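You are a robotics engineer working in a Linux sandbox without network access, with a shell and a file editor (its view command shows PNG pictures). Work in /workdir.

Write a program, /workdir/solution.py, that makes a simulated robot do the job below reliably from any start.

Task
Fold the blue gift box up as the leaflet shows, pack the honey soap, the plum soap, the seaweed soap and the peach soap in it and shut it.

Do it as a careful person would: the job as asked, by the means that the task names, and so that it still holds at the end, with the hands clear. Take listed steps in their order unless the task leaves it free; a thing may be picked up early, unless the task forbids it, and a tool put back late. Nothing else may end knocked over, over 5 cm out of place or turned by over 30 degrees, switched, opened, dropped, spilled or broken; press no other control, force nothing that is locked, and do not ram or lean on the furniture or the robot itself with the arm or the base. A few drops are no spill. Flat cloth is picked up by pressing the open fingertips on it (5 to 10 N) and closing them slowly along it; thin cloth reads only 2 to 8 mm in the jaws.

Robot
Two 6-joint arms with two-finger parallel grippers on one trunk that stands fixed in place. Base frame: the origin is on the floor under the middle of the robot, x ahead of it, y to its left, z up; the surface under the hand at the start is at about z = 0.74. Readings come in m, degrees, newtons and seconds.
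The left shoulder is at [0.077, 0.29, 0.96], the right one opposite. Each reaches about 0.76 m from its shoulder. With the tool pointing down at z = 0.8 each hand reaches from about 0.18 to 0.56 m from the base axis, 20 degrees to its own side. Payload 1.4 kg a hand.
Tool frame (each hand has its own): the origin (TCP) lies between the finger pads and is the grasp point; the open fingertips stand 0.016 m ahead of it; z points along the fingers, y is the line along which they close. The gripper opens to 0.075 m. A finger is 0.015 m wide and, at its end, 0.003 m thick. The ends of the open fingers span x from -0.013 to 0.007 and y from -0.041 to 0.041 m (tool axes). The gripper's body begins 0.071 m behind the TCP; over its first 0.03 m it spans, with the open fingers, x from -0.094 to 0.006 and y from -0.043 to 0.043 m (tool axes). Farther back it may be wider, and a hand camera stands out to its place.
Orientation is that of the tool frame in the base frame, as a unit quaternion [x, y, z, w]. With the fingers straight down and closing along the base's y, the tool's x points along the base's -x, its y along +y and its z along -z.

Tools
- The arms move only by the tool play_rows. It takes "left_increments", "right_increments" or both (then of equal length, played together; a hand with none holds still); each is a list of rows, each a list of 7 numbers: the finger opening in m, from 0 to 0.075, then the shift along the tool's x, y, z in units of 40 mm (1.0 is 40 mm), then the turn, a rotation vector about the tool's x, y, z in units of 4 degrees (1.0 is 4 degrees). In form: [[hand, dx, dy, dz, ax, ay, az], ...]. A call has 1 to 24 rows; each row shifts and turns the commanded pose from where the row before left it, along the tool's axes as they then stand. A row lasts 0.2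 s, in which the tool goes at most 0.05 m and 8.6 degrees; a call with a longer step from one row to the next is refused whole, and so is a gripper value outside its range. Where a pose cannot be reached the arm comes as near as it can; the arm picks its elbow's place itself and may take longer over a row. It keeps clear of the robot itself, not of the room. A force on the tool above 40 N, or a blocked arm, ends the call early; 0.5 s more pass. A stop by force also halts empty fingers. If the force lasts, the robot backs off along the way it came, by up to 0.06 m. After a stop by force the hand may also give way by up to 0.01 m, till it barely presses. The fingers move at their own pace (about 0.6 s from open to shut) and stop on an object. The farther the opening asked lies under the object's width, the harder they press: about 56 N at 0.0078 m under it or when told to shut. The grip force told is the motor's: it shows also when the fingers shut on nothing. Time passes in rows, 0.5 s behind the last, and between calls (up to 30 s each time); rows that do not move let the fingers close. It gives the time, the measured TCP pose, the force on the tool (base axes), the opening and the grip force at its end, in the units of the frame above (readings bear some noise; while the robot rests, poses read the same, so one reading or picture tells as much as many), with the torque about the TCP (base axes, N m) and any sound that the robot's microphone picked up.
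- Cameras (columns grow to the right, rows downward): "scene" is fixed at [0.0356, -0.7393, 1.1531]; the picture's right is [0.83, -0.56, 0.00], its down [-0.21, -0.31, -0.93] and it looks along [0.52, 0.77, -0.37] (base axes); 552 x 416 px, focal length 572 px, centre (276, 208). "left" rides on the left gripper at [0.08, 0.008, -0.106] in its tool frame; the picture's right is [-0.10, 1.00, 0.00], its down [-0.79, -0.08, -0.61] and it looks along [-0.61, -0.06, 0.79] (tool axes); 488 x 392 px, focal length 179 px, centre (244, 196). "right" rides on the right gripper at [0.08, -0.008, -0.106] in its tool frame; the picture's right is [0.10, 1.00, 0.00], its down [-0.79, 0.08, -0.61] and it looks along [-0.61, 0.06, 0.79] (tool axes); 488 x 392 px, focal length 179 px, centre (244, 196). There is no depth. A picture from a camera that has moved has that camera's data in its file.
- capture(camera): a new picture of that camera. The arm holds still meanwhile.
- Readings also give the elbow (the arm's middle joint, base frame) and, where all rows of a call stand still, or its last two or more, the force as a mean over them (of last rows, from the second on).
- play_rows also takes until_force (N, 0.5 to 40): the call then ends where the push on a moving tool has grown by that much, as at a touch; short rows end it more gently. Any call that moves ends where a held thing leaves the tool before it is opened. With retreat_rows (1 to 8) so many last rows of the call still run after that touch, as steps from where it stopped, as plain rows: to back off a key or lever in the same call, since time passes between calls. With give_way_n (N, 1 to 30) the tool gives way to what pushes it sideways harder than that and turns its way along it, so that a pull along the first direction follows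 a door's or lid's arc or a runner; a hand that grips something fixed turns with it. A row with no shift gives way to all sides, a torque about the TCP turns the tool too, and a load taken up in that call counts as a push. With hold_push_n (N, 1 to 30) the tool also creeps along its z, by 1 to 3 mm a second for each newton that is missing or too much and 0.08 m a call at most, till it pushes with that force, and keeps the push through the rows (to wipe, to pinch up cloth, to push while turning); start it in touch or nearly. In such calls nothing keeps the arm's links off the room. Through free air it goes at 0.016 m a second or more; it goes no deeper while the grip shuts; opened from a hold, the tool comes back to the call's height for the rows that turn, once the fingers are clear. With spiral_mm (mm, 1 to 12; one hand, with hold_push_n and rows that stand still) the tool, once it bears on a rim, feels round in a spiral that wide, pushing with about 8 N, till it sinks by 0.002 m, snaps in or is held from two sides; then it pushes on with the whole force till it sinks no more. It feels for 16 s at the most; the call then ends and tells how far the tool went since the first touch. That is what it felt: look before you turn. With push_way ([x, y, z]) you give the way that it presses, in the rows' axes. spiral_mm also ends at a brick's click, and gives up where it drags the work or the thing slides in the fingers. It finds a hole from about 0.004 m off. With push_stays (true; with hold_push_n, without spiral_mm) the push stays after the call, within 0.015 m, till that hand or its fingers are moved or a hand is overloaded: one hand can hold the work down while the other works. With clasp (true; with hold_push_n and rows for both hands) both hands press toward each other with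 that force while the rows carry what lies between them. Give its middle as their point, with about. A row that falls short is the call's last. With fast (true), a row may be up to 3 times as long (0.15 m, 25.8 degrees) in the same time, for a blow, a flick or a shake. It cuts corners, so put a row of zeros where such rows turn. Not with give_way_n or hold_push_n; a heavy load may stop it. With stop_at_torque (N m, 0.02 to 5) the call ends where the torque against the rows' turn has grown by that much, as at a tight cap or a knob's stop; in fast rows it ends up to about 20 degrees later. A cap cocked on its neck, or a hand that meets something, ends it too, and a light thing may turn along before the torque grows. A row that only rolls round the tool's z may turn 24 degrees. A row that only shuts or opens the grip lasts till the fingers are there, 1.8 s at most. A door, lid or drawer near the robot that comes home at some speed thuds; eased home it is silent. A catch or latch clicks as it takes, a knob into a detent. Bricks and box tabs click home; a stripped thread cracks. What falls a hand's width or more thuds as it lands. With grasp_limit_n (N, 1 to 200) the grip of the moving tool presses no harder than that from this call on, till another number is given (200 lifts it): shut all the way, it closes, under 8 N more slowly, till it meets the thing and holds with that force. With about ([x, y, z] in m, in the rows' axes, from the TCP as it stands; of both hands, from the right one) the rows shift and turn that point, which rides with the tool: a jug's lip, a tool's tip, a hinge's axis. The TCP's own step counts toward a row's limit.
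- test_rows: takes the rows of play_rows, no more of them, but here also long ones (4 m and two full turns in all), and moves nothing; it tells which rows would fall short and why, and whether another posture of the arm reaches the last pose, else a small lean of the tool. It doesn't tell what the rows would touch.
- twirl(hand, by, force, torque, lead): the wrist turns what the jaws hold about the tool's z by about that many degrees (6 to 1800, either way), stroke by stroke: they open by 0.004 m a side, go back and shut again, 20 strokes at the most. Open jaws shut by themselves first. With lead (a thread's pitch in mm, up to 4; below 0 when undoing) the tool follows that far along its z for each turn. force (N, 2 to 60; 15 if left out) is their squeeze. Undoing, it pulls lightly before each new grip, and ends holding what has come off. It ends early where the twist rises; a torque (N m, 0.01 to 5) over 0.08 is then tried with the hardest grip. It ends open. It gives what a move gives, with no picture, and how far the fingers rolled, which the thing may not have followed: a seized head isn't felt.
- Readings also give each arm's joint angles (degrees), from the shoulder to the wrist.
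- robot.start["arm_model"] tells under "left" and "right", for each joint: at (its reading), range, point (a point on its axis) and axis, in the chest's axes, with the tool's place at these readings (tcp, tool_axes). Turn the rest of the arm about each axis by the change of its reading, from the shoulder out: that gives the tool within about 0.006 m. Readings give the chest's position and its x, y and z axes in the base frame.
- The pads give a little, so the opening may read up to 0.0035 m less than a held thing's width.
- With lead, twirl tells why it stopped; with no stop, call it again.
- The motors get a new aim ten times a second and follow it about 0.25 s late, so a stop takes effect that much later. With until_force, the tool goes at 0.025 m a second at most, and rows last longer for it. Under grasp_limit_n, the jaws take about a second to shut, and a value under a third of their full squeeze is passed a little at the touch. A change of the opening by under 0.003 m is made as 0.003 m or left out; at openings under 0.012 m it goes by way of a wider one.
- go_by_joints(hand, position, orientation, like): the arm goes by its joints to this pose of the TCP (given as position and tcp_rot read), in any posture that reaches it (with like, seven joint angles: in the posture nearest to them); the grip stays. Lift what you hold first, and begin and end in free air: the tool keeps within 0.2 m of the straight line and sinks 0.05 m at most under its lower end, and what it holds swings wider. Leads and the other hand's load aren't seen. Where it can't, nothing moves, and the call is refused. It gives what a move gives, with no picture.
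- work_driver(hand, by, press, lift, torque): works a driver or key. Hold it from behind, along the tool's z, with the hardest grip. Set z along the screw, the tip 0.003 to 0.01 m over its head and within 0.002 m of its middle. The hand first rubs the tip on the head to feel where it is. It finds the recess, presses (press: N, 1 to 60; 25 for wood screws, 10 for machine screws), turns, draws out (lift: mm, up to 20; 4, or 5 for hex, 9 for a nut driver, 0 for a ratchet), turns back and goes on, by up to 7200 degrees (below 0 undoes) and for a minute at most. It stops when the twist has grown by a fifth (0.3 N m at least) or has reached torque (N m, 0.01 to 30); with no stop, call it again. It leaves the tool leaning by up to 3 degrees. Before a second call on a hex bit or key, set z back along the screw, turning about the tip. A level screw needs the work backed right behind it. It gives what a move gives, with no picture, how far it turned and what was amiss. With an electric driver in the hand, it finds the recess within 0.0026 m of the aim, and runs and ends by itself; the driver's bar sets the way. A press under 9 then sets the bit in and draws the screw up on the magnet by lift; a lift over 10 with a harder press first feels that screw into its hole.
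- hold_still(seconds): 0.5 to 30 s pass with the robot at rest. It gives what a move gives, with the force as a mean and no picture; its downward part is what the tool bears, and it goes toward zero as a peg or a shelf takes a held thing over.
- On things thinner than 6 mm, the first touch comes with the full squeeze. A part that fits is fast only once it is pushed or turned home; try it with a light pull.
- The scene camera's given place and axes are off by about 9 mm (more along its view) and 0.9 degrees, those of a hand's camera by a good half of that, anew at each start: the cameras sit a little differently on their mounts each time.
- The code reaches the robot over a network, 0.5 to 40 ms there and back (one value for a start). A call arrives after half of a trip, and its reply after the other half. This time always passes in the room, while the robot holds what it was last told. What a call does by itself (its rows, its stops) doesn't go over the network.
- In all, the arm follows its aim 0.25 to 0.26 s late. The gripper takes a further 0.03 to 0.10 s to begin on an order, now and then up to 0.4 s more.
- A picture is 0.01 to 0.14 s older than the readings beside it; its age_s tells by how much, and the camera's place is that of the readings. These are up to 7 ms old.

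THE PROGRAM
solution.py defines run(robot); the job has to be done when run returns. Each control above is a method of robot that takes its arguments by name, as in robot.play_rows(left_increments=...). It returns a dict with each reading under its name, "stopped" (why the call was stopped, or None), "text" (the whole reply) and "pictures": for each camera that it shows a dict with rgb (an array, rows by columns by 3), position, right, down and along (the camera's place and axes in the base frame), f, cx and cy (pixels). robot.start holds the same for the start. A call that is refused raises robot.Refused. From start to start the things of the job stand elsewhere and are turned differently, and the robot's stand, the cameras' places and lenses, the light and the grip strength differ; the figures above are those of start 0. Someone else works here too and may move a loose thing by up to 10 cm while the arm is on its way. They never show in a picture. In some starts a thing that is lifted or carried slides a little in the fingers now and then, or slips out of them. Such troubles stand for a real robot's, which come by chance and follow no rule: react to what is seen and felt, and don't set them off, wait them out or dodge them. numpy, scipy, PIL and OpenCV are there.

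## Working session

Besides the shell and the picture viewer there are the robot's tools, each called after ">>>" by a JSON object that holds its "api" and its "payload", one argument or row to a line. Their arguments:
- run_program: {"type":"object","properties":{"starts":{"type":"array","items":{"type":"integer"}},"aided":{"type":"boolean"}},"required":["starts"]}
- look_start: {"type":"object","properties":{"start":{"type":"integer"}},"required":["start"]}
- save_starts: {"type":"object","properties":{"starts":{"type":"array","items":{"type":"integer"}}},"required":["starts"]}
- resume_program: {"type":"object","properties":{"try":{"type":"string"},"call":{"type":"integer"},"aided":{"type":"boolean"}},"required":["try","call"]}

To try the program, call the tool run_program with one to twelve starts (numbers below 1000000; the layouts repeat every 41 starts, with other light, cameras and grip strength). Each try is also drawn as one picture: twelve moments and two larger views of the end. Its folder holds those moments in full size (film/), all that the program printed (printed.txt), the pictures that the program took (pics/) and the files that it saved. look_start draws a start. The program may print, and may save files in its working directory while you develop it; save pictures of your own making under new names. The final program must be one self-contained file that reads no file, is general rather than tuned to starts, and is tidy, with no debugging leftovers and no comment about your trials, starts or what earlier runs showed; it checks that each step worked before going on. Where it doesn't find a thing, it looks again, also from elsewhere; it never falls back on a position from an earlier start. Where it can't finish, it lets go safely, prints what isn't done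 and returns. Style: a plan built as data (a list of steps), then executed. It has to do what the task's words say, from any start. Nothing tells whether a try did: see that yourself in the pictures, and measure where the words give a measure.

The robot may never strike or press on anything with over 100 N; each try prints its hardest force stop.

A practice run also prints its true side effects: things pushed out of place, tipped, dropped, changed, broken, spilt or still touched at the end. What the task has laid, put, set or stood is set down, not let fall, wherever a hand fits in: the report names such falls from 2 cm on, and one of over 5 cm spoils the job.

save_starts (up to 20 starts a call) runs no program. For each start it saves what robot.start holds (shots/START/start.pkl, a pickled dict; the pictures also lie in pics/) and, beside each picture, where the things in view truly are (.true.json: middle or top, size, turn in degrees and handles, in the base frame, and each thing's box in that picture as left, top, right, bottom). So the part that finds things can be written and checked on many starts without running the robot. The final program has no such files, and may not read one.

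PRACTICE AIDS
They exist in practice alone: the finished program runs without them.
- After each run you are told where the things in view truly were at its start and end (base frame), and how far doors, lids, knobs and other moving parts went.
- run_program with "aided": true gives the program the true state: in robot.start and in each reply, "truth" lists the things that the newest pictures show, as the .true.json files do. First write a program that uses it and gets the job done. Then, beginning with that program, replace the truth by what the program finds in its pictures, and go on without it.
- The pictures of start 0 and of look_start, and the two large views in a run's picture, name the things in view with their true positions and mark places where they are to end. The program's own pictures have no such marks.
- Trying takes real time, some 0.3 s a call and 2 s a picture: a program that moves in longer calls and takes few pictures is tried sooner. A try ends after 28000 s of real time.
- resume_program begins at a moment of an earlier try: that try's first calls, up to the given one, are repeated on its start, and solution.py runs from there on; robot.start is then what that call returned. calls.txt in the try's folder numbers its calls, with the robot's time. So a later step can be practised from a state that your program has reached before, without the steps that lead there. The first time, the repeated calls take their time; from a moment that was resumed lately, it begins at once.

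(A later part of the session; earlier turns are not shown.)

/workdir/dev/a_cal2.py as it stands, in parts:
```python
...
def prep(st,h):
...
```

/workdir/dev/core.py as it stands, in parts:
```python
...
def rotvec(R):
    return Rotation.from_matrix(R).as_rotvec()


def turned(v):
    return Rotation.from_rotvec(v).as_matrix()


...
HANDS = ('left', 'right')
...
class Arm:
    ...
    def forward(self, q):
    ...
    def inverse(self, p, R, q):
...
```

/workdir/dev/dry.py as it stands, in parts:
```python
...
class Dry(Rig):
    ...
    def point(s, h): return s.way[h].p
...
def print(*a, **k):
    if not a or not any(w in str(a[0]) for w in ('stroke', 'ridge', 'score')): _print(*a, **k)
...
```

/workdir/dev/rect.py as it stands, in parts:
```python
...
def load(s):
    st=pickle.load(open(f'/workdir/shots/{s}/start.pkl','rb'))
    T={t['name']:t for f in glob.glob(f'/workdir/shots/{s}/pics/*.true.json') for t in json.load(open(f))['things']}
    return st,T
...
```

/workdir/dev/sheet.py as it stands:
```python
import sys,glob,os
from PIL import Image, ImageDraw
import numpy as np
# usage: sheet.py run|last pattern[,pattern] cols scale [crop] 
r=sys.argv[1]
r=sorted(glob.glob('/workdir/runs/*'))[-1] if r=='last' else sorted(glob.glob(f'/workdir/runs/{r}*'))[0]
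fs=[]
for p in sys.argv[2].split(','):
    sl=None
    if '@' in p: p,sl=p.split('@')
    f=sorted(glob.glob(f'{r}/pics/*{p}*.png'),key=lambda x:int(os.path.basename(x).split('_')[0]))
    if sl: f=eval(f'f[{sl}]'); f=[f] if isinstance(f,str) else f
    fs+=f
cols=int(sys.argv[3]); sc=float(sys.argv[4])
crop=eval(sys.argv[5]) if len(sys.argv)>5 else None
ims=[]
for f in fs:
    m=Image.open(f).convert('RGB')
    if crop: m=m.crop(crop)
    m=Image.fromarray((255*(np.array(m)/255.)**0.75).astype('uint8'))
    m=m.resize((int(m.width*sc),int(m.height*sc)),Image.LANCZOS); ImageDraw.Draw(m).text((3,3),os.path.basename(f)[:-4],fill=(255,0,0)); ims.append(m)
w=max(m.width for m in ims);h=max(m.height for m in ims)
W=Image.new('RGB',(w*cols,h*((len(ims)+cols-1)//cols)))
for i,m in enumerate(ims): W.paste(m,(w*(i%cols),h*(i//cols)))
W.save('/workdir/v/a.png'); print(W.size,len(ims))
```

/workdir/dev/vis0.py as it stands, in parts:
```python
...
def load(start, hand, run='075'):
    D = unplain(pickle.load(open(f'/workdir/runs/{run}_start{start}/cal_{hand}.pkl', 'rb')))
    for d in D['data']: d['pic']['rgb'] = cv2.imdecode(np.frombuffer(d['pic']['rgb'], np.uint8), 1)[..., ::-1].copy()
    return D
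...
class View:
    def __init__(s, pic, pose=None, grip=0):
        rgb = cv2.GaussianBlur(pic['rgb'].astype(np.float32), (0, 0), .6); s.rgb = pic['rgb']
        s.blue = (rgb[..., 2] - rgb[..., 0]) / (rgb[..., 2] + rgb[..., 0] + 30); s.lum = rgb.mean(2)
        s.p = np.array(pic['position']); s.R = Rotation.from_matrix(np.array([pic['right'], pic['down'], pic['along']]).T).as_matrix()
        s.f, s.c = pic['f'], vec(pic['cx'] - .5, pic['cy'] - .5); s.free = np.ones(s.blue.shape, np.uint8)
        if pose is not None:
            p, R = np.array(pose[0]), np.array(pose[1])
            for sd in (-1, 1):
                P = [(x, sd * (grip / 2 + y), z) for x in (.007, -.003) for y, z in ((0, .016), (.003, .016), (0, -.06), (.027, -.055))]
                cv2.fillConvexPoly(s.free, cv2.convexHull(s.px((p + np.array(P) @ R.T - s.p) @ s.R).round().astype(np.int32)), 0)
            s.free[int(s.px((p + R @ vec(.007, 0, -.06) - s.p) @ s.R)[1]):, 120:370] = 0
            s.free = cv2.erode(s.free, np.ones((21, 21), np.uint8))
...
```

```bash
cd /workdir; cat > dev/a_cal3.py <<'E'
__name__='x'; exec(open('/workdir/dev/a_cal2.py').read())
def grav(arm,q):
    p,R,pts,ax=arm.forward(q)
    ms=[(1.2,(pts[1]+pts[2])/2,2),(1.0,(pts[2]+pts[3])/2,3),(.4,pts[3],4),(.4,pts[4],5),(.7,p-R[:,2]*.11,6)]
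    return np.array([sum(m*9.8*np.cross(c-pts[j],(0,0,-1))@ax[j] for m,c,k in ms if j<k) for j in range(6)])
for st in (0,6,18,23):
  for h in HANDS:
    arm,o=prep(st,h); G=np.array([grav(arm,a['q']) for a in o])
    if st==0: print('G mean',G.mean(0),'sd',G.std(0)); print(arm.axis.round(2)); print(arm.point.round(3), arm.tcp, arm.range)
    lag=np.array([arm.inverse(np.array(a['told'][0])+a['fk'][0]-a['p'],np.array(a['told'][1])@a['R'].T@a['fk'][1],a['q'])[0]-a['q'] for a in o])
    if st==0: print('lag',lag.mean(0),lag.std(0))
    for name,F in (('off',[]),('grav',[G]),('sign',[np.tanh(G/.05)]),('lag',[lag]),('all',[G,np.tanh(G/.05),lag])):
        def res(x,raw=False):
            out=[]
            for i,a in enumerate(o):
                dq=x[:6]+sum(f[i]*x[12+6*k:18+6*k] for k,f in enumerate(F))
                p,R=arm.forward(a['q']+dq)[:2]; p=p+a['p']-a['fk'][0]; R=a['R']@a['fk'][1].T@R
                cp=p+R@(a['mp']+x[6:9]/1000); cR=R@turned(np.radians(x[9:12]))@a['mR']
                out.append(np.r_[(cp+cR[:,2]*.14-a['cp']-a['cR'][:,2]*.14)*1000,np.degrees(rotvec(cR@a['cR'].T))*3])
            out=np.array(out)
            return out if raw else np.r_[out.ravel(),x[:6]/2*.5,x[6:9]/3*.5,x[9:12]/.3*.5,x[12:]*.2]
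        s=least_squares(res,np.zeros(12+6*len(F)),loss='soft_l1'); e=res(s.x,True)
        print(st,h,name,'rms',e[:,:3].std(0).round(1),(e[:,3:].std(0)/3).round(2),'off',s.x[:6].round(1),'mount',s.x[6:12].round(1),s.x[12:].round(2) if len(F)<2 else '')
E
python3 dev/a_cal3.py
```

```text
G mean [0.    7.152 4.647 0.6   0.006 0.016] sd [0.    1.798 0.398 0.217 0.165 0.12 ]
[[ 0.    0.   -1.  ]
 [ 0.51  0.86  0.  ]
 [ 0.51  0.86  0.  ]
 [ 0.51  0.86  0.  ]
 [ 0.86 -0.51  0.01]
 [-0.    0.01  1.  ]]
[[0.06  0.3   0.919]
 [0.077 0.29  0.96 ]
 [0.137 0.254 1.215]
 [0.353 0.126 1.202]
 [0.388 0.105 1.128]
 [0.354 0.125 1.092]] [0.31  0.124 0.961] [[-148.  173.]
 [ -88.  118.]
 [   2.  175.]
 [ -88.   88.]
 [   2.  178.]
 [-118.  118.]]
lag [-0.013  0.14  -0.185  0.164 -0.062 -0.038] [0.185 0.419 0.379 0.455 0.289 0.292]
0 left off rms [1.9 2.2 1.1] [0.3  0.28 0.19] off [-1.2  1.1 -1.8  3.7 -0.6 -1.7] mount [-3.5  2.   5.2  0.4  0.  -0. ] []
0 left grav rms [1.3 2.2 0.9] [0.32 0.3  0.19] off [-1.3  1.8 -1.9  3.  -0.8 -1.8] mount [-4.2  1.9  4.4  0.2  0.1  0. ] [ 0.   -0.07  0.03  0.8  -0.   -0.59]
0 left sign rms [1.8 2.2 1.2] [0.3  0.28 0.19] off [-1.1  0.4 -0.7  1.1 -0.6 -1.7] mount [-3.5  2.   5.2  0.4  0.  -0. ] [-0.    0.67 -1.12  2.62 -0.02  0.02]
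0 left lag rms [1.6 2.2 1. ] [0.28 0.31 0.16] off [-1.2  1.3 -1.8  3.6 -0.6 -1.8] mount [-4.2  1.6  4.8  0.4 -0.   0. ] [-0.57 -0.36 -0.06  0.04 -0.13 -0.27]
0 left all rms [1.3 2.1 0.8] [0.29 0.31 0.15] off [-1.3  0.7 -0.8  1.1 -0.9 -1.8] mount [-4.5  1.8  4.2  0.2  0.1  0. ] 
G mean [ 0.     6.104  4.452  0.707 -0.043  0.082] sd [0.    1.782 0.408 0.228 0.149 0.118]
[[ 0.    0.    1.  ]
 [-0.46  0.89  0.  ]
 [-0.46  0.89  0.  ]
 [-0.46  0.89  0.  ]
 [-0.89 -0.46 -0.  ]
 [-0.    0.01 -1.  ]]
[[ 0.06  -0.3    0.919]
 [ 0.078 -0.291  0.96 ]
 [ 0.121 -0.268  1.219]
 [ 0.341 -0.153  1.262]
 [ 0.376 -0.134  1.188]
 [ 0.341 -0.152  1.153]] [ 0.297 -0.152  1.022] [[-148.  173.]
 [ -88.  118.]
 [   2.  175.]
 [ -88.   88.]
 [   2.  178.]
 [-118.  118.]]
lag [ 0.04   0.126 -0.148  0.085 -0.046 -0.103] [0.251 0.315 0.341 0.48  0.377 0.205]
0 right off rms [1.7 1.6 1.4] [0.3  0.37 0.18] off [-0.4  0.5 -1.1  2.4  0.7  3.1] mount [-12.2   0.3   9.   -0.5  -0.    0. ] []
0 right grav rms [1.2 1.5 1.5] [0.4  0.23 0.17] off [-0.4  0.5 -1.6  1.6  0.6  3.1] mount [-12.2   0.1   8.9  -0.4  -0.1   0.1] [-0.    0.02  0.1   1.22 -1.18 -0.22]
0 right sign rms [1.5 1.5 1.4] [0.38 0.3  0.19] off [-0.4  0.3 -0.5  0.9  0.7  3.1] mount [-12.3   0.2   8.7  -0.5  -0.2   0.1] [ 0.    0.43 -0.72  1.45 -0.22  0.02]
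0 right lag rms [1.5 1.3 1.2] [0.34 0.35 0.19] off [-0.4  0.6 -1.1  2.4  0.7  3. ] mount [-12.6   0.1   8.9  -0.5  -0.1   0.1] [-0.33 -0.33 -0.14 -0.3   0.42 -0.25]
0 right all rms [1.2 1.3 1.3] [0.38 0.26 0.17] off [-0.4  0.2 -0.6  0.7  0.7  3. ] mount [-12.4  -0.    9.   -0.4  -0.1   0.1] 
6 left off rms [1.7 1.7 1. ] [0.24 0.33 0.39] off [-0.4 -0.5  1.3 -1.7 -0.6  1.7] mount [ 6.1  1.5 -6.5 -0.1 -0.3 -0.1] []
6 left grav rms [1.5 1.7 1. ] [0.26 0.32 0.39] off [-0.3 -0.7  0.5 -1.6 -0.5  1.7] mount [ 6.5  1.8 -6.5 -0.1 -0.4 -0.1] [ 0.    0.04  0.16  0.15 -0.46  1.12]
6 left sign rms [1.7 1.7 1. ] [0.25 0.32 0.39] off [-0.4 -0.2  0.5 -0.5 -0.5  1.7] mount [ 6.1  1.6 -6.6 -0.1 -0.4 -0.1] [ 0.   -0.26  0.77 -1.11 -0.07  0.15]
6 left lag rms [1.5 1.7 1. ] [0.23 0.33 0.4 ] off [-0.4 -0.4  1.3 -1.7 -0.5  1.7] mount [ 6.   1.8 -6.8 -0.1 -0.3 -0.1] [-0.44 -0.   -0.25 -0.55 -0.07 -0.22]
6 left all rms [1.4 1.7 1. ] [0.24 0.33 0.4 ] off [-0.4 -0.2  0.4 -0.6 -0.5  1.7] mount [ 6.2  1.8 -6.6 -0.1 -0.4 -0.1] 
6 right off rms [1.5 1.2 2.4] [0.25 0.33 0.21] off [ 0.4 -1.5  2.5 -4.1 -0.9 -0.7] mount [ 3.2  2.3 -1.2  0.9  0.5 -0.1] []
6 right grav rms [1.1 1.1 1.4] [0.33 0.36 0.22] off [ 0.5 -2.9  2.3 -3.8 -0.7 -0.7] mount [ 3.8  2.8 -0.   0.8  0.4 -0.1] [0.   0.18 0.05 0.06 0.45 1.42]
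6 right sign rms [1.5 1.2 2.4] [0.28 0.25 0.21] off [ 0.4 -0.6  1.  -1.6 -0.9 -0.8] mount [ 3.4  2.4 -1.   0.9  0.4 -0.1] [ 0.   -0.93  1.54 -2.54  0.03  0.21]
6 right lag rms [1.3 1.2 2.4] [0.26 0.34 0.2 ] off [ 0.4 -1.5  2.4 -4.  -0.9 -0.7] mount [ 3.3  2.5 -1.2  0.9  0.5 -0.1] [-0.18 -0.18 -0.37 -0.38 -0.23 -0.2 ]
6 right all rms [1.  1.1 1.4] [0.28 0.4  0.21] off [ 0.5 -1.1  0.9 -1.5 -0.6 -0.7] mount [ 3.8  2.7  0.   0.7  0.3 -0.1] 
18 left off rms [1.  1.5 0.8] [0.3  0.19 0.33] off [-0.3  0.7 -0.7  0.8 -0.2 -3. ] mount [-0.1 -0.8  5.4 -0.2  0.1  0.1] []
18 left grav rms [0.9 1.5 0.8] [0.31 0.18 0.33] off [-0.3  0.9 -0.9  0.7 -0.2 -3.1] mount [-0.2 -0.7  5.3 -0.2  0.   0.1] [ 0.   -0.01  0.04  0.14 -0.53  0.68]
18 left sign rms [0.9 1.5 0.8] [0.3  0.18 0.32] off [-0.3  0.3 -0.3  0.3 -0.1 -3.1] mount [-0.2 -0.7  5.3 -0.2 -0.   0.1] [-0.    0.45 -0.45  0.53 -0.12  0.09]
18 left lag rms [1.  1.5 0.8] [0.3  0.18 0.31] off [-0.3  0.6 -0.6  0.7 -0.1 -3. ] mount [-0.2 -0.7  5.6 -0.1  0.1  0.1] [-0.45 -0.01 -0.07 -0.1  -0.11 -0.23]
18 left all rms [0.9 1.4 0.8] [0.31 0.17 0.31] off [-0.3  0.3 -0.3  0.3 -0.2 -3.1] mount [-0.5 -0.6  5.5 -0.3 -0.   0.1] 
18 right off rms [0.8 2.  1. ] [0.17 0.24 0.19] off [-0.7  0.5 -1.1  2.7  0.1  0.1] mount [-3.4  0.6  0.9  0.1  0.1 -0. ] []
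18 right grav rms [0.6 1.8 0.8] [0.24 0.16 0.16] off [-0.7  0.5 -1.4  2.  -0.   0. ] mount [-3.4  0.5  1.1  0.2  0.1 -0. ] [-0.   -0.01  0.06  1.01 -0.57  0.29]
18 right sign rms [0.8 2.  1. ] [0.21 0.22 0.18] off [-0.7  0.2 -0.5  1.   0.1  0. ] mount [-3.4  0.6  0.8  0.1  0.  -0. ] [-0.    0.38 -0.71  1.64 -0.13  0.08]
18 right lag rms [0.8 1.6 0.9] [0.17 0.24 0.17] off [-0.7  0.8 -1.2  2.5  0.1  0.1] mount [-3.5  0.9  0.1  0.1  0.1 -0. ] [-0.61 -0.14  0.04 -0.05 -0.11 -0.4 ]
18 right all rms [0.6 1.5 0.7] [0.23 0.16 0.17] off [-0.7  0.3 -0.6  0.8 -0.   0.1] mount [-3.5  0.7  0.3  0.2  0.1 -0. ] 
23 left off rms [1.5 2.  1.6] [0.24 0.3  0.19] off [ 0.8 -1.5  2.2 -3.3  0.8 -1.8] mount [ 3.4 -0.3 -2.3  0.1 -0.3  0.1] []
23 left grav rms [1.  1.8 0.8] [0.38 0.25 0.19] off [ 0.9 -2.9  2.3 -3.1  0.8 -1.8] mount [ 4.6 -0.3 -1.3  0.1 -0.1  0. ] [ 0.    0.14 -0.03  0.13  1.83  0.52]
23 left sign rms [1.4 1.9 1.6] [0.31 0.25 0.19] off [ 0.8 -0.6  0.9 -3.   0.7 -1.8] mount [ 3.5 -0.4 -2.   0.1 -0.2  0.1] [ 0.   -1.01  1.39 -0.38  0.22  0.08]
23 left lag rms [1.3 2.  1.2] [0.24 0.32 0.21] off [ 0.8 -1.5  2.1 -3.3  0.9 -1.8] mount [ 3.1 -0.6 -2.4  0.2 -0.4  0.1] [-0.09 -0.02 -0.55 -0.3  -0.42  0.16]
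23 left all rms [1.  1.9 0.7] [0.32 0.24 0.19] off [ 0.9 -1.   0.8 -3.1  0.9 -1.8] mount [ 4.2 -0.6 -1.7  0.3 -0.2  0.1] 
23 right off rms [1.  1.4 1. ] [0.21 0.18 0.21] off [ 0.3  0.2 -0.8  1.9  2.3  0.6] mount [ 4.9  1.4 -2.6 -0.6  0.1 -0. ] []
23 right grav rms [0.8 1.3 0.9] [0.21 0.15 0.2 ] off [ 0.3  0.1 -0.8  1.4  2.2  0.6] mount [ 5.1  1.4 -2.2 -0.5  0.1 -0. ] [-0.    0.01  0.    0.91  0.12  0.24]
23 right sign rms [1.  1.4 1. ] [0.21 0.18 0.21] off [ 0.3  0.1 -0.3  0.7  2.3  0.6] mount [ 4.9  1.4 -2.6 -0.6  0.1 -0. ] [ 0.    0.16 -0.48  1.17 -0.03  0.03]
23 right lag rms [0.9 1.1 0.9] [0.22 0.18 0.19] off [ 0.3  0.4 -0.8  1.8  2.3  0.6] mount [ 4.9  1.4 -3.2 -0.6  0.1 -0. ] [-0.48 -0.25 -0.04 -0.16 -0.16 -0.37]
23 right all rms [0.7 1.1 0.8] [0.22 0.15 0.18] off [ 0.3  0.1 -0.3  0.5  2.2  0.5] mount [ 5.1  1.4 -2.8 -0.5  0.2 -0. ] 
```

```bash
cd /workdir
for r in 039 044 047 051 061 065 069 074; do echo $r $(ls runs/${r}_start23/pics/*.png | wc -l); done; python3 dev/sheet.py 047 "scene@-1,left@-1,right@-1,left@3,right@2,right@5" 3 1.0
```

```text
039 40
044 63
047 24
051 24
061 35
065 75
069 61
074 24Traceback (most recent call last):
  File "/workdir/dev/sheet.py", line 12, in <module>
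    if sl: f=eval(f'f[{sl}]'); f=[f] if isinstance(f,str) else f
             ~~~~^^^^^^^^^^^^
  File "<string>", line 1, in <module>
IndexError: list index out of range
```

View /workdir/v/a.png

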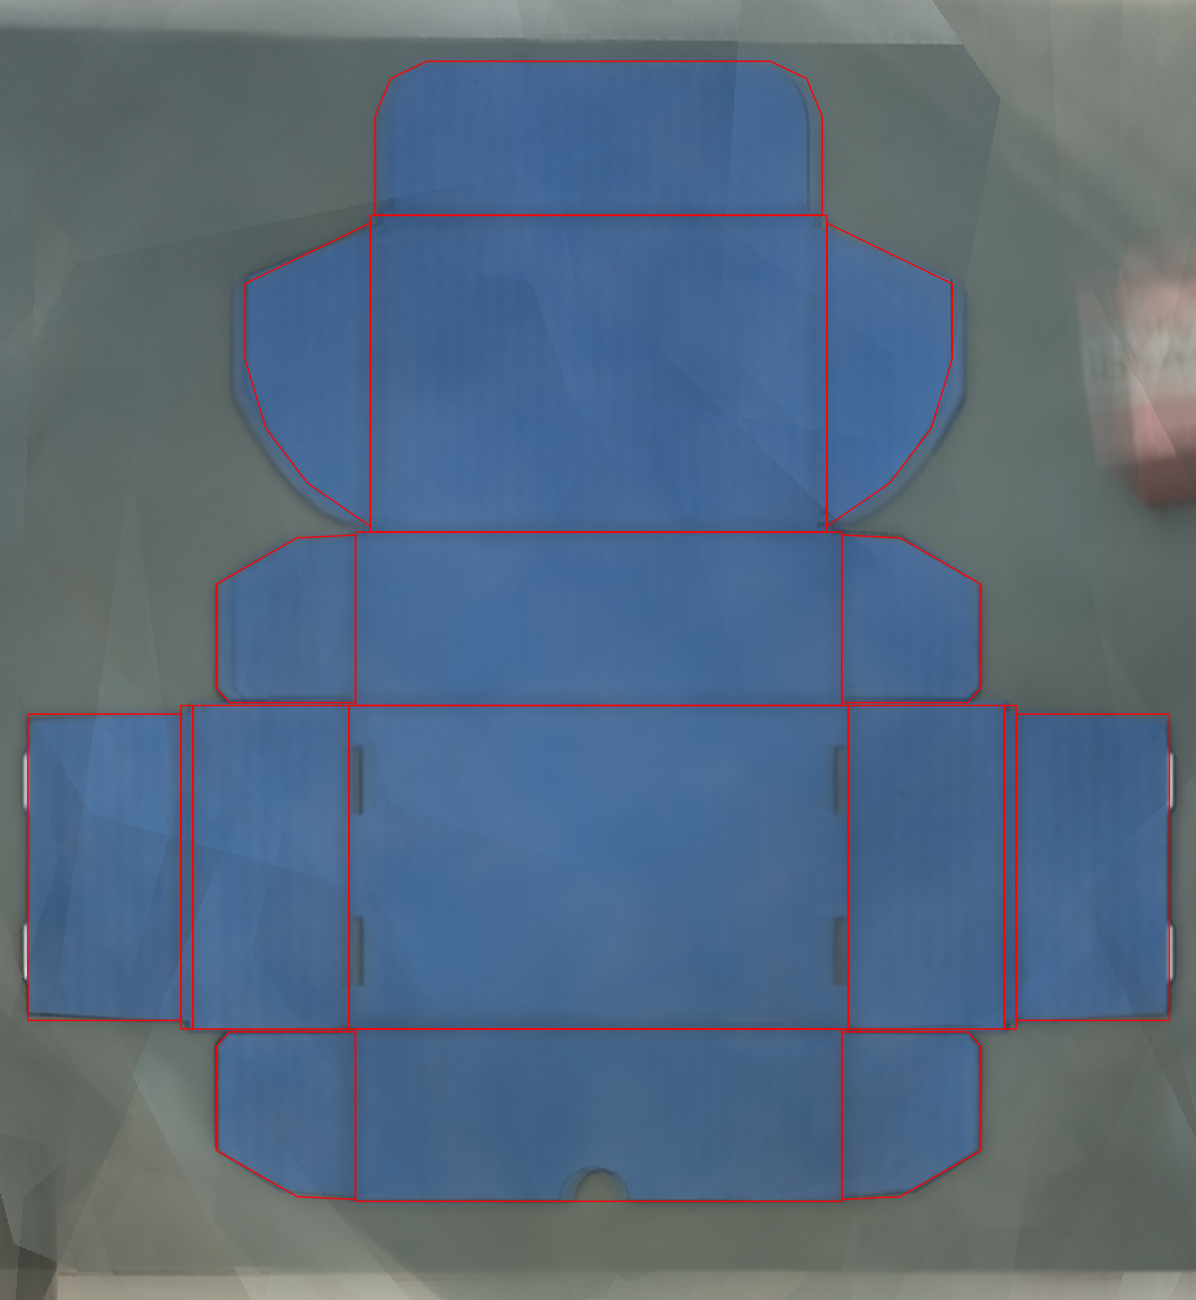

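```bash
cd /workdir; ls runs/044_start23/pics/*.png | xargs -n1 basename | tr '\n' ' '; ls runs/065_start23/pics/*.png | xargs -n1 basename | tr '\n' ' '; python3 dev/sheet.py 044 "scene@-1,left@-1,right@-1" 3 1.0; cp v/a.png v/b.png;  python3 dev/sheet.py 065 "scene@-1,left@-1,right@-1" 3 1.0; python3 -c "
from PIL import Image
a,b=Image.open('/workdir/v/b.png'),Image.open('/workdir/v/a.png');W=Image.new('RGB',(a.width,a.height*2));W.paste(a,(0,0));W.paste(b,(0,a.height));W.save('/workdir/v/a.png')"
```

```text
158_scene.png 161_scene.png 163_scene.png 165_scene.png 167_scene.png 170_scene.png 171_scene.png 178_scene.png 180_scene.png 182_scene.png 185_scene.png 189_scene.png 194_scene.png 197_scene.png 199_scene.png 200_right.png 203_scene.png 204_right.png 206_scene.png 209_scene.png 211_scene.png 212_right.png 215_scene.png 216_right.png 217_scene.png 224_scene.png 227_scene.png 229_scene.png 230_left.png 233_scene.png 234_left.png 236_scene.png 239_scene.png 241_scene.png 242_left.png 245_scene.png 246_left.png 247_scene.png 251_scene.png 252_left.png 254_scene.png 255_left.png 258_scene.png 261_scene.png 262_right.png 265_scene.png 266_right.png 267_scene.png 270_scene.png 271_right.png 273_scene.png 274_right.png 276_scene.png 277_right.png 279_scene.png 280_right.png 282_scene.png 283_right.png 285_scene.png 286_right.png 288_scene.png 289_left.png 290_right.png 292_right.png 293_scene.png 295_scene.png 296_right.png 298_scene.png 299_right.png 301_scene.png 302_right.png 304_scene.png 305_right.png 307_scene.png 308_right.png 310_scene.png 311_right.png 313_scene.png 314_right.png 316_scene.png 317_right.png 319_scene.png 320_right.png 322_scene.png 323_right.png 325_scene.png 326_right.png 328_scene.png 329_right.png 331_scene.png 332_right.png 334_scene.png 335_right.png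 337_scene.png 338_right.png 340_scene.png 341_right.png 344_scene.png 347_scene.png 348_left.png 350_scene.png 351_left.png 353_scene.png 354_left.png 355_scene.png 357_scene.png 358_left.png 360_scene.png 361_left.png 363_scene.png 364_left.png 366_scene.png 367_left.png 369_scene.png 370_left.png 372_scene.png 373_left.png 375_scene.png 376_left.png 379_scene.png 380_left.png 383_scene.png 384_right.png 387_scene.png 389_right.png 393_scene.png 394_right.png 397_scene.png 398_right.png 400_scene.png 402_left.png 406_scene.png 407_left.png 410_scene.png 411_left.png 413_scene.png 414_left.png 415_right.png (1656, 416) 3
(1656, 416) 3
```

View /workdir/v/a.png

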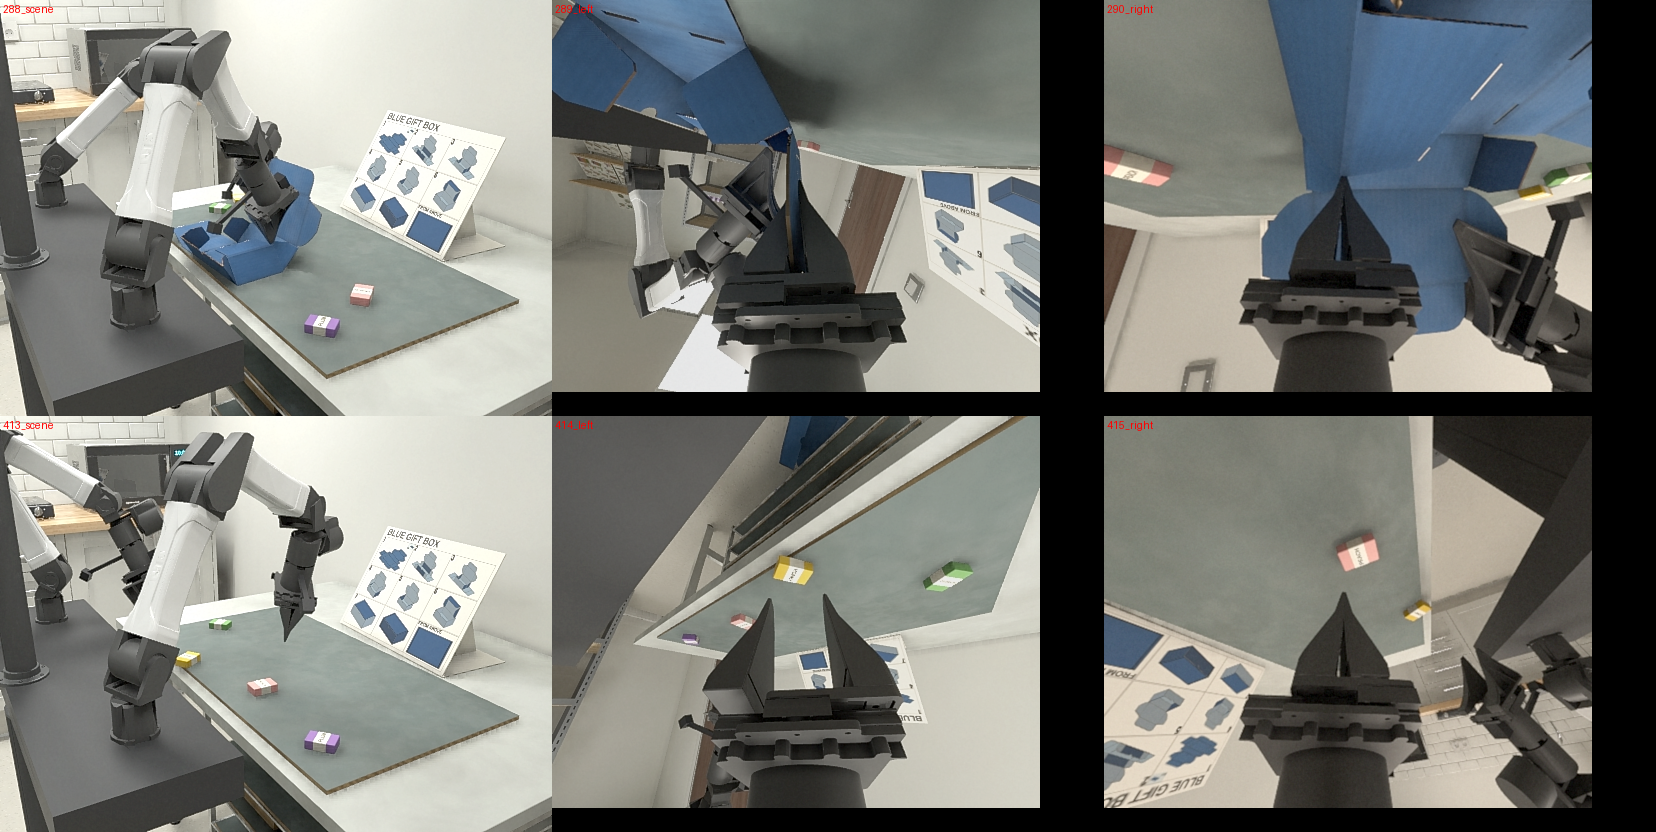

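```bash
cd /workdir; python3 - <<'E'
import json,glob
import numpy as np
for s in range(30):
    T={}
    for f in glob.glob(f'shots/{s}/pics/*.true.json'):
        j=json.load(open(f)); j=j if isinstance(j,list) else j.get('things',j)
        for t in j: T[t['name']]=t
    if s==0: print([ (k,{a:b for a,b in t.items() if a not in('name','box')}) for k,t in T.items() if 'box ' not in k])
    def f(k):
        t=next((t for n,t in T.items() if k in n and 'box ' not in n),None)
        if not t: return k[:2]+' -'
        c=t.get('centre',t.get('top')); return '%s(%.2f,%.2f,%d)'%(k[:2],c[0],c[1],t.get('yaw',0))
    print(s,*[f(k) for k in('board','leaflet','gift box','honey','seaweed','plum','peach')])
E
```

```text
[('blue gift box', {'centre': [0.458, -0.009, 0.75], 'size': [0.191, 0.112, 0.002], 'yaw': -52.0, 'tilt': 0, 'foot_top_z': [0.749, 0.751]}), ('honey soap', {'centre': [0.442, 0.273, 0.758], 'size': [0.054, 0.036, 0.018], 'yaw': -4.0, 'tilt': 0, 'foot_top_z': [0.749, 0.767]}), ('plum soap', {'centre': [0.526, -0.392, 0.758], 'size': [0.054, 0.036, 0.018], 'yaw': -130.0, 'tilt': 0, 'foot_top_z': [0.749, 0.767]}), ('seaweed soap', {'centre': [0.425, 0.333, 0.758], 'size': [0.054, 0.036, 0.018], 'yaw': 158.0, 'tilt': 0, 'foot_top_z': [0.749, 0.767]}), ('peach soap', {'centre': [0.56, -0.284, 0.758], 'size': [0.054, 0.036, 0.018], 'yaw': 52.0, 'tilt': 0, 'foot_top_z': [0.749, 0.767]})]
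0 bo - le - gi(0.46,-0.01,-52) ho(0.44,0.27,-4) se(0.42,0.33,158) pl(0.53,-0.39,-130) pe(0.56,-0.28,52)
1 bo - le - gi(0.44,0.04,-90) ho(0.33,0.34,-41) se(0.39,0.41,166) pl(0.53,-0.33,73) pe(0.44,-0.28,54)
2 bo - le - gi(0.47,0.12,-92) ho(0.58,0.41,-31) se(0.50,0.47,-161) pl(0.60,-0.14,56) pe(0.54,-0.26,66)
3 bo - le - gi(0.50,0.10,138) ho(0.56,0.45,-54) se(0.36,0.35,154) pl(0.41,-0.30,145) pe(0.56,-0.23,-94)
4 bo - le - gi(0.41,-0.05,-131) ho(0.30,0.28,-78) se(0.33,0.20,-165) pl(0.40,-0.44,42) pe(0.53,-0.34,6)
5 bo - le - gi(0.43,0.01,-44) ho(0.56,0.35,-1) se(0.38,0.46,-149) pl(0.31,-0.20,107) pe(0.52,-0.29,36)
6 bo - le - gi(0.54,0.10,91) ho(0.37,0.48,-152) se(0.57,0.39,0) pl(0.37,-0.28,74) pe(0.51,-0.23,-65)
7 bo - le - gi(0.53,0.01,104) ho(0.31,0.36,-173) se(0.50,0.35,-55) pl(0.32,-0.34,-4) pe(0.51,-0.38,-81)
8 bo - le - gi(0.44,0.04,-90) ho(0.62,0.27,46) se(0.46,0.39,130) pl(0.42,-0.22,-10) pe(0.60,-0.22,47)
9 bo - le - gi(0.44,0.04,-90) ho(0.59,0.25,-168) se(0.57,0.38,-136) pl(0.59,-0.20,50) pe(0.39,-0.23,141)
10 bo - le - gi(0.40,0.09,-90) ho(0.57,0.33,-68) se(0.33,0.36,-112) pl(0.34,-0.27,87) pe(0.28,-0.16,-90)
11 bo - le - gi(0.54,0.09,31) ho(0.34,0.46,38) se(0.50,0.54,-9) pl(0.56,-0.12,-82) pe(0.61,-0.19,87)
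12 bo - le - gi(0.34,0.14,-90) ho(0.44,0.34,-27) se(0.45,0.52,63) pl(0.23,-0.18,-140) pe(0.36,-0.18,113)
13 bo - le - gi(0.44,0.04,-90) ho(0.34,0.28,-93) se(0.55,0.27,-67) pl(0.37,-0.30,-63) pe(0.57,-0.28,-142)
14 bo - le - gi(0.46,-0.07,51) ho(0.35,0.38,30) se(0.51,0.21,110) pl(0.47,-0.29,81) pe(0.26,-0.35,-91)
15 bo - le - gi(0.34,-0.06,-90) ho(0.41,0.20,102) se(0.39,0.31,104) pl(0.44,-0.33,-158) pe(0.42,-0.42,-175)
16 bo - le - gi(0.45,0.09,-151) ho(0.46,0.41,-83) se(0.34,0.31,-139) pl(0.28,-0.22,-68) pe(0.45,-0.31,106)
17 bo - le - gi(0.50,-0.04,20) ho(0.57,0.37,-115) se(0.34,0.29,86) pl(0.60,-0.21,172) pe(0.37,-0.25,-121)
18 bo - le - gi(0.39,0.04,-90) ho(0.41,0.42,-142) se(0.52,0.34,36) pl(0.30,-0.26,176) pe(0.55,-0.18,7)
19 bo - le - gi(0.44,0.04,-90) ho(0.37,0.34,147) se(0.52,0.30,-129) pl(0.62,-0.28,-64) pe(0.42,-0.27,68)
20 bo - le - gi(0.34,-0.01,-90) ho(0.52,0.26,-45) se(0.44,0.38,14) pl(0.34,-0.40,32) pe(0.46,-0.37,101)
21 bo - le - gi(0.34,0.09,-90) ho(0.44,0.33,-46) se(0.42,0.48,-26) pl(0.24,-0.12,148) pe(0.49,-0.20,-46)
22 bo - le - gi(0.37,-0.01,-131) ho(0.26,0.19,-130) se(0.47,0.39,32) pl(0.30,-0.34,73) pe(0.41,-0.37,-169)
23 bo - le - gi(0.44,-0.01,-90) ho(0.58,0.37,-109) se(0.49,0.33,129) pl(0.37,-0.32,-51) pe(0.50,-0.27,41)
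24 bo - le - gi(0.52,-0.01,123) ho(0.39,0.28,123) se(0.31,0.31,-55) pl(0.53,-0.29,-158) pe(0.46,-0.41,64)
25 bo - le - gi(0.44,0.04,-90) ho(0.34,0.24,-137) se(0.37,0.36,150) pl(0.57,-0.16,-172) pe(0.44,-0.28,59)
26 bo - le - gi(0.43,0.09,23) ho(0.26,0.41,29) se(0.50,0.38,172) pl(0.39,-0.14,-3) pe(0.52,-0.19,-149)
27 bo - le - gi(0.32,0.03,-104) ho(0.38,0.34,139) se(0.45,0.30,78) pl(0.44,-0.32,119) pe(0.34,-0.31,-77)
28 bo - le - gi(0.34,0.04,-90) ho(0.51,0.36,-94) se(0.45,0.24,80) pl(0.29,-0.34,137) pe(0.48,-0.21,59)
29 bo - le - gi(0.44,0.04,-90) ho(0.34,0.28,111) se(0.36,0.40,-113) pl(0.62,-0.19,151) pe(0.36,-0.23,-102)
```

```bash
cd /workdir; cat > dev/top.py <<'E'
import sys,pickle,cv2,numpy as np
from PIL import Image
S=420
X,Y=np.meshgrid(np.linspace(.9,.1,int(.8*S)),np.linspace(.62,-.62,int(1.24*S)),indexing='ij'); P=np.dstack([X,Y,0*X+.749])
ims=[]
for s in map(int,sys.argv[1:]):
    st=pickle.load(open(f'/workdir/shots/{s}/start.pkl','rb')); out=np.zeros(X.shape+(3,),np.uint8)
    for c in ('scene','left','right'):
        p=st['pictures'][c]; C=(P-p['position'])@np.array([p['right'],p['down'],p['along']]).T
        u=(p['cx']-.5+p['f']*C[...,0]/C[...,2]).astype('f4'); v=(p['cy']-.5+p['f']*C[...,1]/C[...,2]).astype('f4')
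        im=cv2.remap(np.array(p['rgb']),u,v,1); ok=(C[...,2]>0)&(im.max(2)>0)
        if c!='scene': ok&=(v<175)|((abs(u-244)>110)&(v<260)); ok&=(Y>0)==(c=='left')
        out[ok]=im[ok]
    out=(255*(out/255.)**.7).astype('u1')
    for x in (.2,.4,.6,.8): cv2.line(out,(0,int((.9-x)*S)),(12,int((.9-x)*S)),(255,0,0)); cv2.line(out,(255,int((.9-x)*S)),(267,int((.9-x)*S)),(255,0,0))
    cv2.putText(out,str(s),(5,20),0,.7,(255,0,0),2); ims.append(out)
while len(ims)%3: ims.append(0*ims[0])
Image.fromarray(np.vstack([np.hstack(ims[i:i+3]) for i in range(0,len(ims),3)])).save('/workdir/v/a.png')
E
python3 dev/top.py 3 6 11 12 14 15 26 27 22
```

```text
(no output)
```

View /workdir/v/a.png

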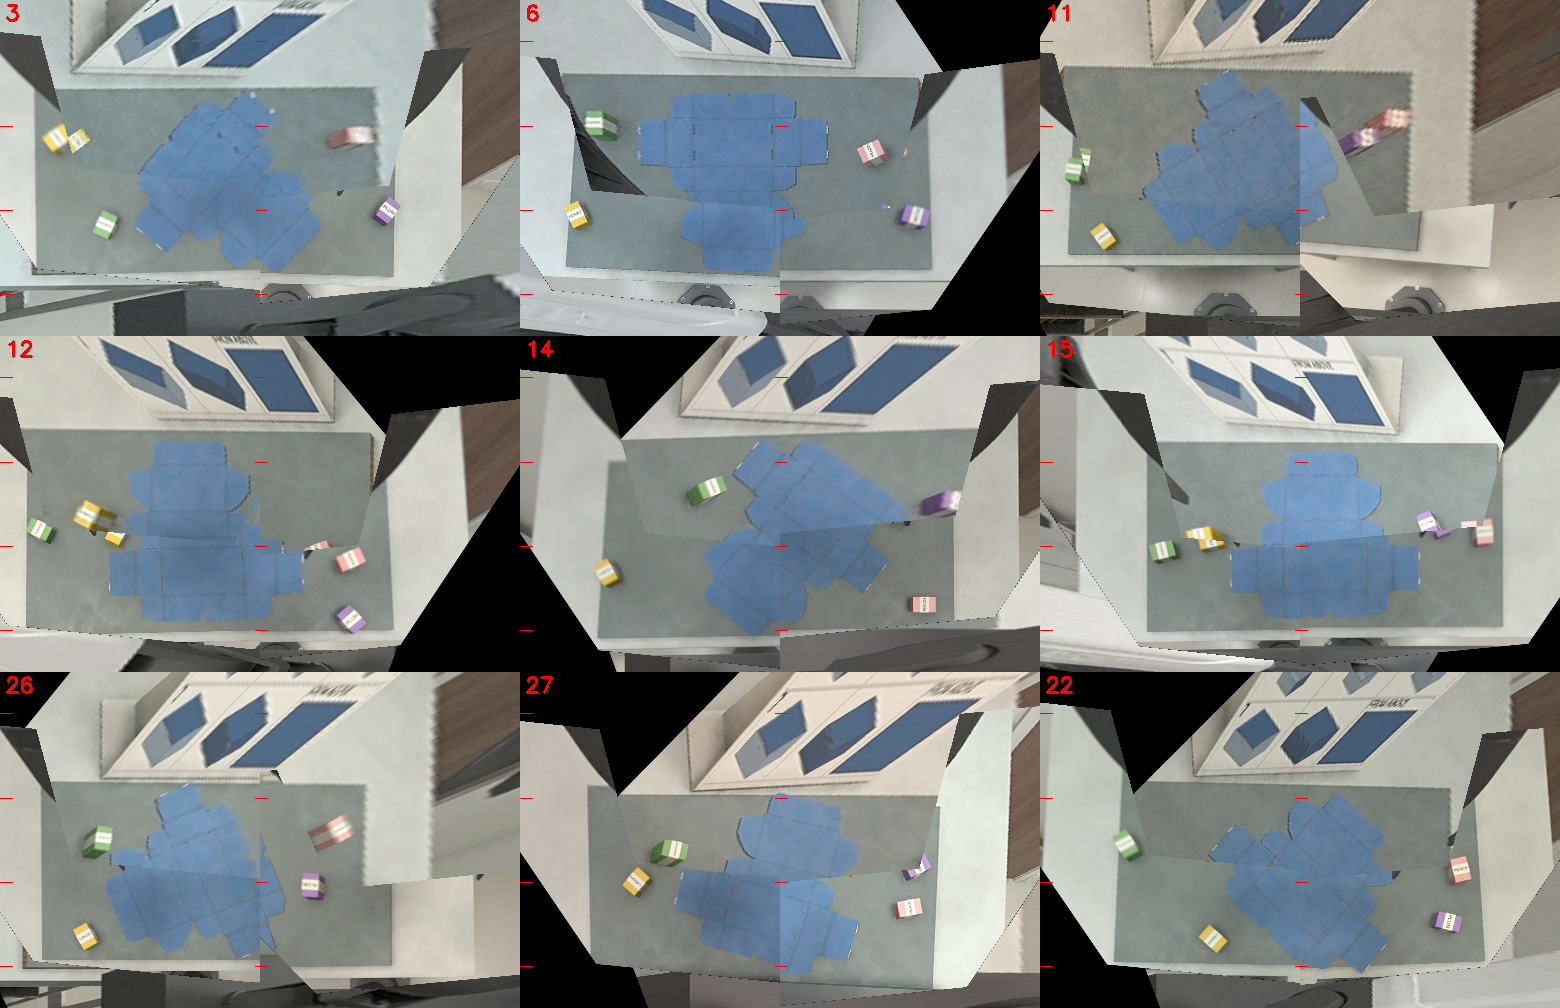

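```bash
cd /workdir
python3 - <<'E'
import json,glob,pickle
import numpy as np
z=set()
for s in range(30):
    for f in glob.glob(f'shots/{s}/pics/*.true.json'):
        j=json.load(open(f)); j=j if isinstance(j,list) else j.get('things',j)
        for t in j:
            if t['name']=='blue gift box': z.add((tuple(t['foot_top_z']),tuple(t['size'])))
    st=pickle.load(open(f'shots/{s}/start.pkl','rb'))
    if s<12: print(s,st['chest position'],np.round(st['pictures']['scene']['position'],2),np.round(st['pictures']['scene']['along'],2),round(st['pictures']['scene']['f']),st['pictures']['left']['f'],st['left_position'],st['right_position'])
print(z); print(st.keys(), st['pictures']['left'].keys())
print(np.load('dev/spheres.npy').round(3))
E
cat dev/fitcoll.py | head -30
```

```text
0 [0.0001, 0.0, 0.9599] [ 0.04 -0.74  1.15] [ 0.52  0.77 -0.37] 572 179.2 [0.3101, 0.124, 0.9614] [0.2967, -0.1514, 1.0222]
1 [0.0, -0.0, 0.9601] [ 0.12 -0.74  1.13] [ 0.41  0.86 -0.31] 572 179.2 [0.345, 0.1955, 0.9591] [0.2637, -0.0695, 1.0135]
2 [0.0002, 0.0, 0.96] [0.1  0.87 1.07] [ 0.46 -0.84 -0.28] 572 179.2 [0.3284, 0.2184, 0.9607] [0.2934, -0.4151, 0.9602]
3 [0.0, 0.0, 0.9602] [-0.05  1.61  1.32] [ 0.31 -0.91 -0.28] 572 179.2 [0.3661, 0.2228, 0.9612] [0.3212, -0.0933, 0.961]
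4 [-0.0001, 0.0001, 0.96] [0.   1.03 1.34] [ 0.38 -0.84 -0.4 ] 572 179.2 [0.2642, 0.0639, 0.9619] [0.346, -0.1891, 0.9607]
5 [-0.0, -0.0002, 0.9599] [ 0.2  -0.78  1.09] [ 0.29  0.92 -0.26] 572 179.2 [0.2442, 0.4858, 0.9601] [0.3085, -0.1193, 0.984]
6 [-0.0001, 0.0001, 0.9601] [ 0.07 -0.68  1.28] [ 0.45  0.75 -0.48] 515 179.2 [0.3129, 0.2391, 0.9616] [0.2684, -0.0424, 0.9601]
7 [0.0, -0.0002, 0.9599] [ 0.17 -0.82  1.25] [ 0.22  0.86 -0.46] 530 179.2 [0.3006, 0.1448, 0.9614] [0.304, -0.1353, 0.9614]
8 [-0.0, 0.0, 0.9599] [0.16 0.89 1.12] [ 0.31 -0.9  -0.31] 572 179.2 [0.3257, 0.2203, 0.9594] [0.3259, -0.078, 0.9594]
9 [0.0001, 0.0001, 0.96] [ 0.19 -0.74  1.15] [ 0.3   0.89 -0.34] 499 179.2 [0.2468, 0.4825, 0.9792] [0.2664, -0.0595, 0.9914]
10 [-0.0001, -0.0, 0.9601] [ 0.09 -1.11  1.16] [ 0.24  0.93 -0.26] 572 179.2 [0.3291, 0.2182, 0.9596] [0.2686, -0.045, 0.9603]
11 [0.0, 0.0, 0.96] [-0.19  1.16  1.19] [ 0.54 -0.8  -0.27] 572 179.2 [0.2895, 0.266, 0.9904] [0.2968, -0.4066, 0.9586]
{((0.749, 0.751), (0.191, 0.112, 0.002))}
dict_keys(['stopped', 'text', 't', 'left_position', 'left_tcp_rot', 'left_ft_force', 'left_ft_torque', 'left_grip_width', 'left_gripper_force', 'left_joint angles', 'left_elbow', 'right_position', 'right_tcp_rot', 'right_ft_force', 'right_ft_torque', 'right_grip_width', 'right_gripper_force', 'right_joint angles', 'right_elbow', 'chest position', 'chest axes', 'pictures', 'arm_model']) dict_keys(['position', 'right', 'down', 'along', 'f', 'cx', 'cy', 'age_s', 'rgb'])
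[[ 0.00e+00 -2.20e-01  0.00e+00  4.00e-03  5.40e-02]
 [ 0.00e+00 -1.71e-01  0.00e+00  1.20e-02  4.10e-02]
 [ 0.00e+00 -1.06e-01  0.00e+00  1.40e-02  2.80e-02]
 [ 0.00e+00 -5.40e-02  0.00e+00 -2.00e-03  3.40e-02]
 [ 0.00e+00 -3.00e-02  0.00e+00 -0.00e+00  3.00e-02]
 [ 1.00e+00  4.00e-03  0.00e+00 -9.00e-03  4.90e-02]
 [ 1.00e+00  6.50e-02  0.00e+00 -3.90e-02  2.70e-02]
 [ 1.00e+00  7.00e-02  0.00e+00 -7.80e-02  3.30e-02]
 [ 1.00e+00  5.30e-02  0.00e+00 -7.10e-02  3.00e-02]
 [ 2.00e+00 -1.00e-03  0.00e+00  3.00e-03  3.30e-02]
 [ 2.00e+00  5.00e-03  0.00e+00 -1.60e-02  3.20e-02]
 [ 3.00e+00 -4.30e-02  0.00e+00 -1.12e-01  1.90e-02]
 [ 3.00e+00 -8.20e-02  3.10e-02 -7.30e-02  1.00e-02]
 [ 3.00e+00 -1.20e-02  3.20e-02 -8.00e-02  8.00e-03]
 [ 3.00e+00 -4.40e-02  4.10e-02 -8.60e-02  6.00e-03]
 [ 3.00e+00 -2.00e-02  0.00e+00 -4.20e-02  1.20e-02]
 [ 3.00e+00 -4.00e-03  0.00e+00  1.00e-03  8.00e-03]
 [ 3.00e+00  8.30e-02  0.00e+00 -1.10e-01  1.00e-02]
 [ 3.00e+00  3.50e-02  0.00e+00 -1.09e-01  8.00e-03]
 [ 3.00e+00 -8.20e-02 -3.10e-02 -7.30e-02  1.00e-02]
 [ 3.00e+00 -1.20e-02 -3.20e-02 -8.00e-02  8.00e-03]
 [ 3.00e+00 -4.40e-02 -4.10e-02 -8.60e-02  6.00e-03]]
import pickle,re,sys
sys.path.insert(0,'dev')
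from kin import *
def frames(h,q):
    """frames (R,t) of: forearm, link4, link5, tool"""
    m=M[h]; R=np.eye(3); t=V(0,0,0.96); out=[]
    et=np.array(m['axis'][1]); ez=V(0,0,1); er=np.cross(et,ez)
    for i,a in zip(IDX,q):
        A=np.array(m['axis'][i]); A=A/np.linalg.norm(A); P=np.array(m['point'][i])
        r=rod(A,np.radians(a-m['at'][i])); t=t+R@(P-r@P); R=R@r
        if i==3:
            d=np.array(m['point'][4])-P; d/=np.linalg.norm(d); out.append((R@np.c_[d,et,np.cross(d,et)],R@m['point'][4]+t))
        if i==4: out.append((R@np.c_[er,et,ez],R@P+t))
        if i==5: out.append((R@np.c_[er,et,ez],R@(np.array(m['point'][6])+V(0,0,.0356))+t))
    out.append((R@np.array(m['tool_axes']).T,R@m['tcp']+t))
    return np.array([o[0] for o in out]),np.array([o[1] for o in out])
S0=[(0,-.22,0,0.01,.04),(0,-.17,0,0.01,.035),(0,-.11,0,0,.035),(0,-.06,0,0,.03),(0,-.03,0,0,.03),(1,0,0,0,.04),(1,.05,0,-.02,.03),(1,.075,0,-.07,.04),(1,.05,0,-.07,.04),(2,0,0,0,.04),(2,0,0,-.03,.037),
 (3,-.044,0,-.105,.037),(3,-.075,.03,-.08,.02),(3,-.01,.03,-.08,.02),(3,-.044,.045,-.085,.02),(3,-.02,0,-.04,.025),(3,-.002,0,0,.014),(3,.082,0,-.108,.024),(3,.035,0,-.11,.012)]
def expand(S):
    S=np.array(S); m=S[abs(np.array(S0)[:,2])>0].copy(); m[:,2]*=-1; return np.r_[S,m]
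def centres(F,S):
    k=S[:,0].astype(int); return np.einsum('nsij,sj->nsi',F[0][:,k],S[:,1:4])+F[1][:,k]
def gap(FL,FR,S):
    a=centres(FL,S); b=centres(FR,S)
    return (np.linalg.norm(a[:,:,None]-b[:,None],axis=3)-S[:,4][:,None]-S[:,4][None]).min((1,2))
def stack(fs): return np.array([f[0] for f in fs]),np.array([f[1] for f in fs])
if __name__=='__main__':
    o=pickle.load(open('dev/coll.pkl','rb')); L_=[];R_=[];kind=[];body=[]
    for i,(L,P,t) in enumerate(o):
        m=re.findall(r'(left|right) hand would fall short.*?\(row (\d+): (.*?); short by ([\d.]+)',t)
```

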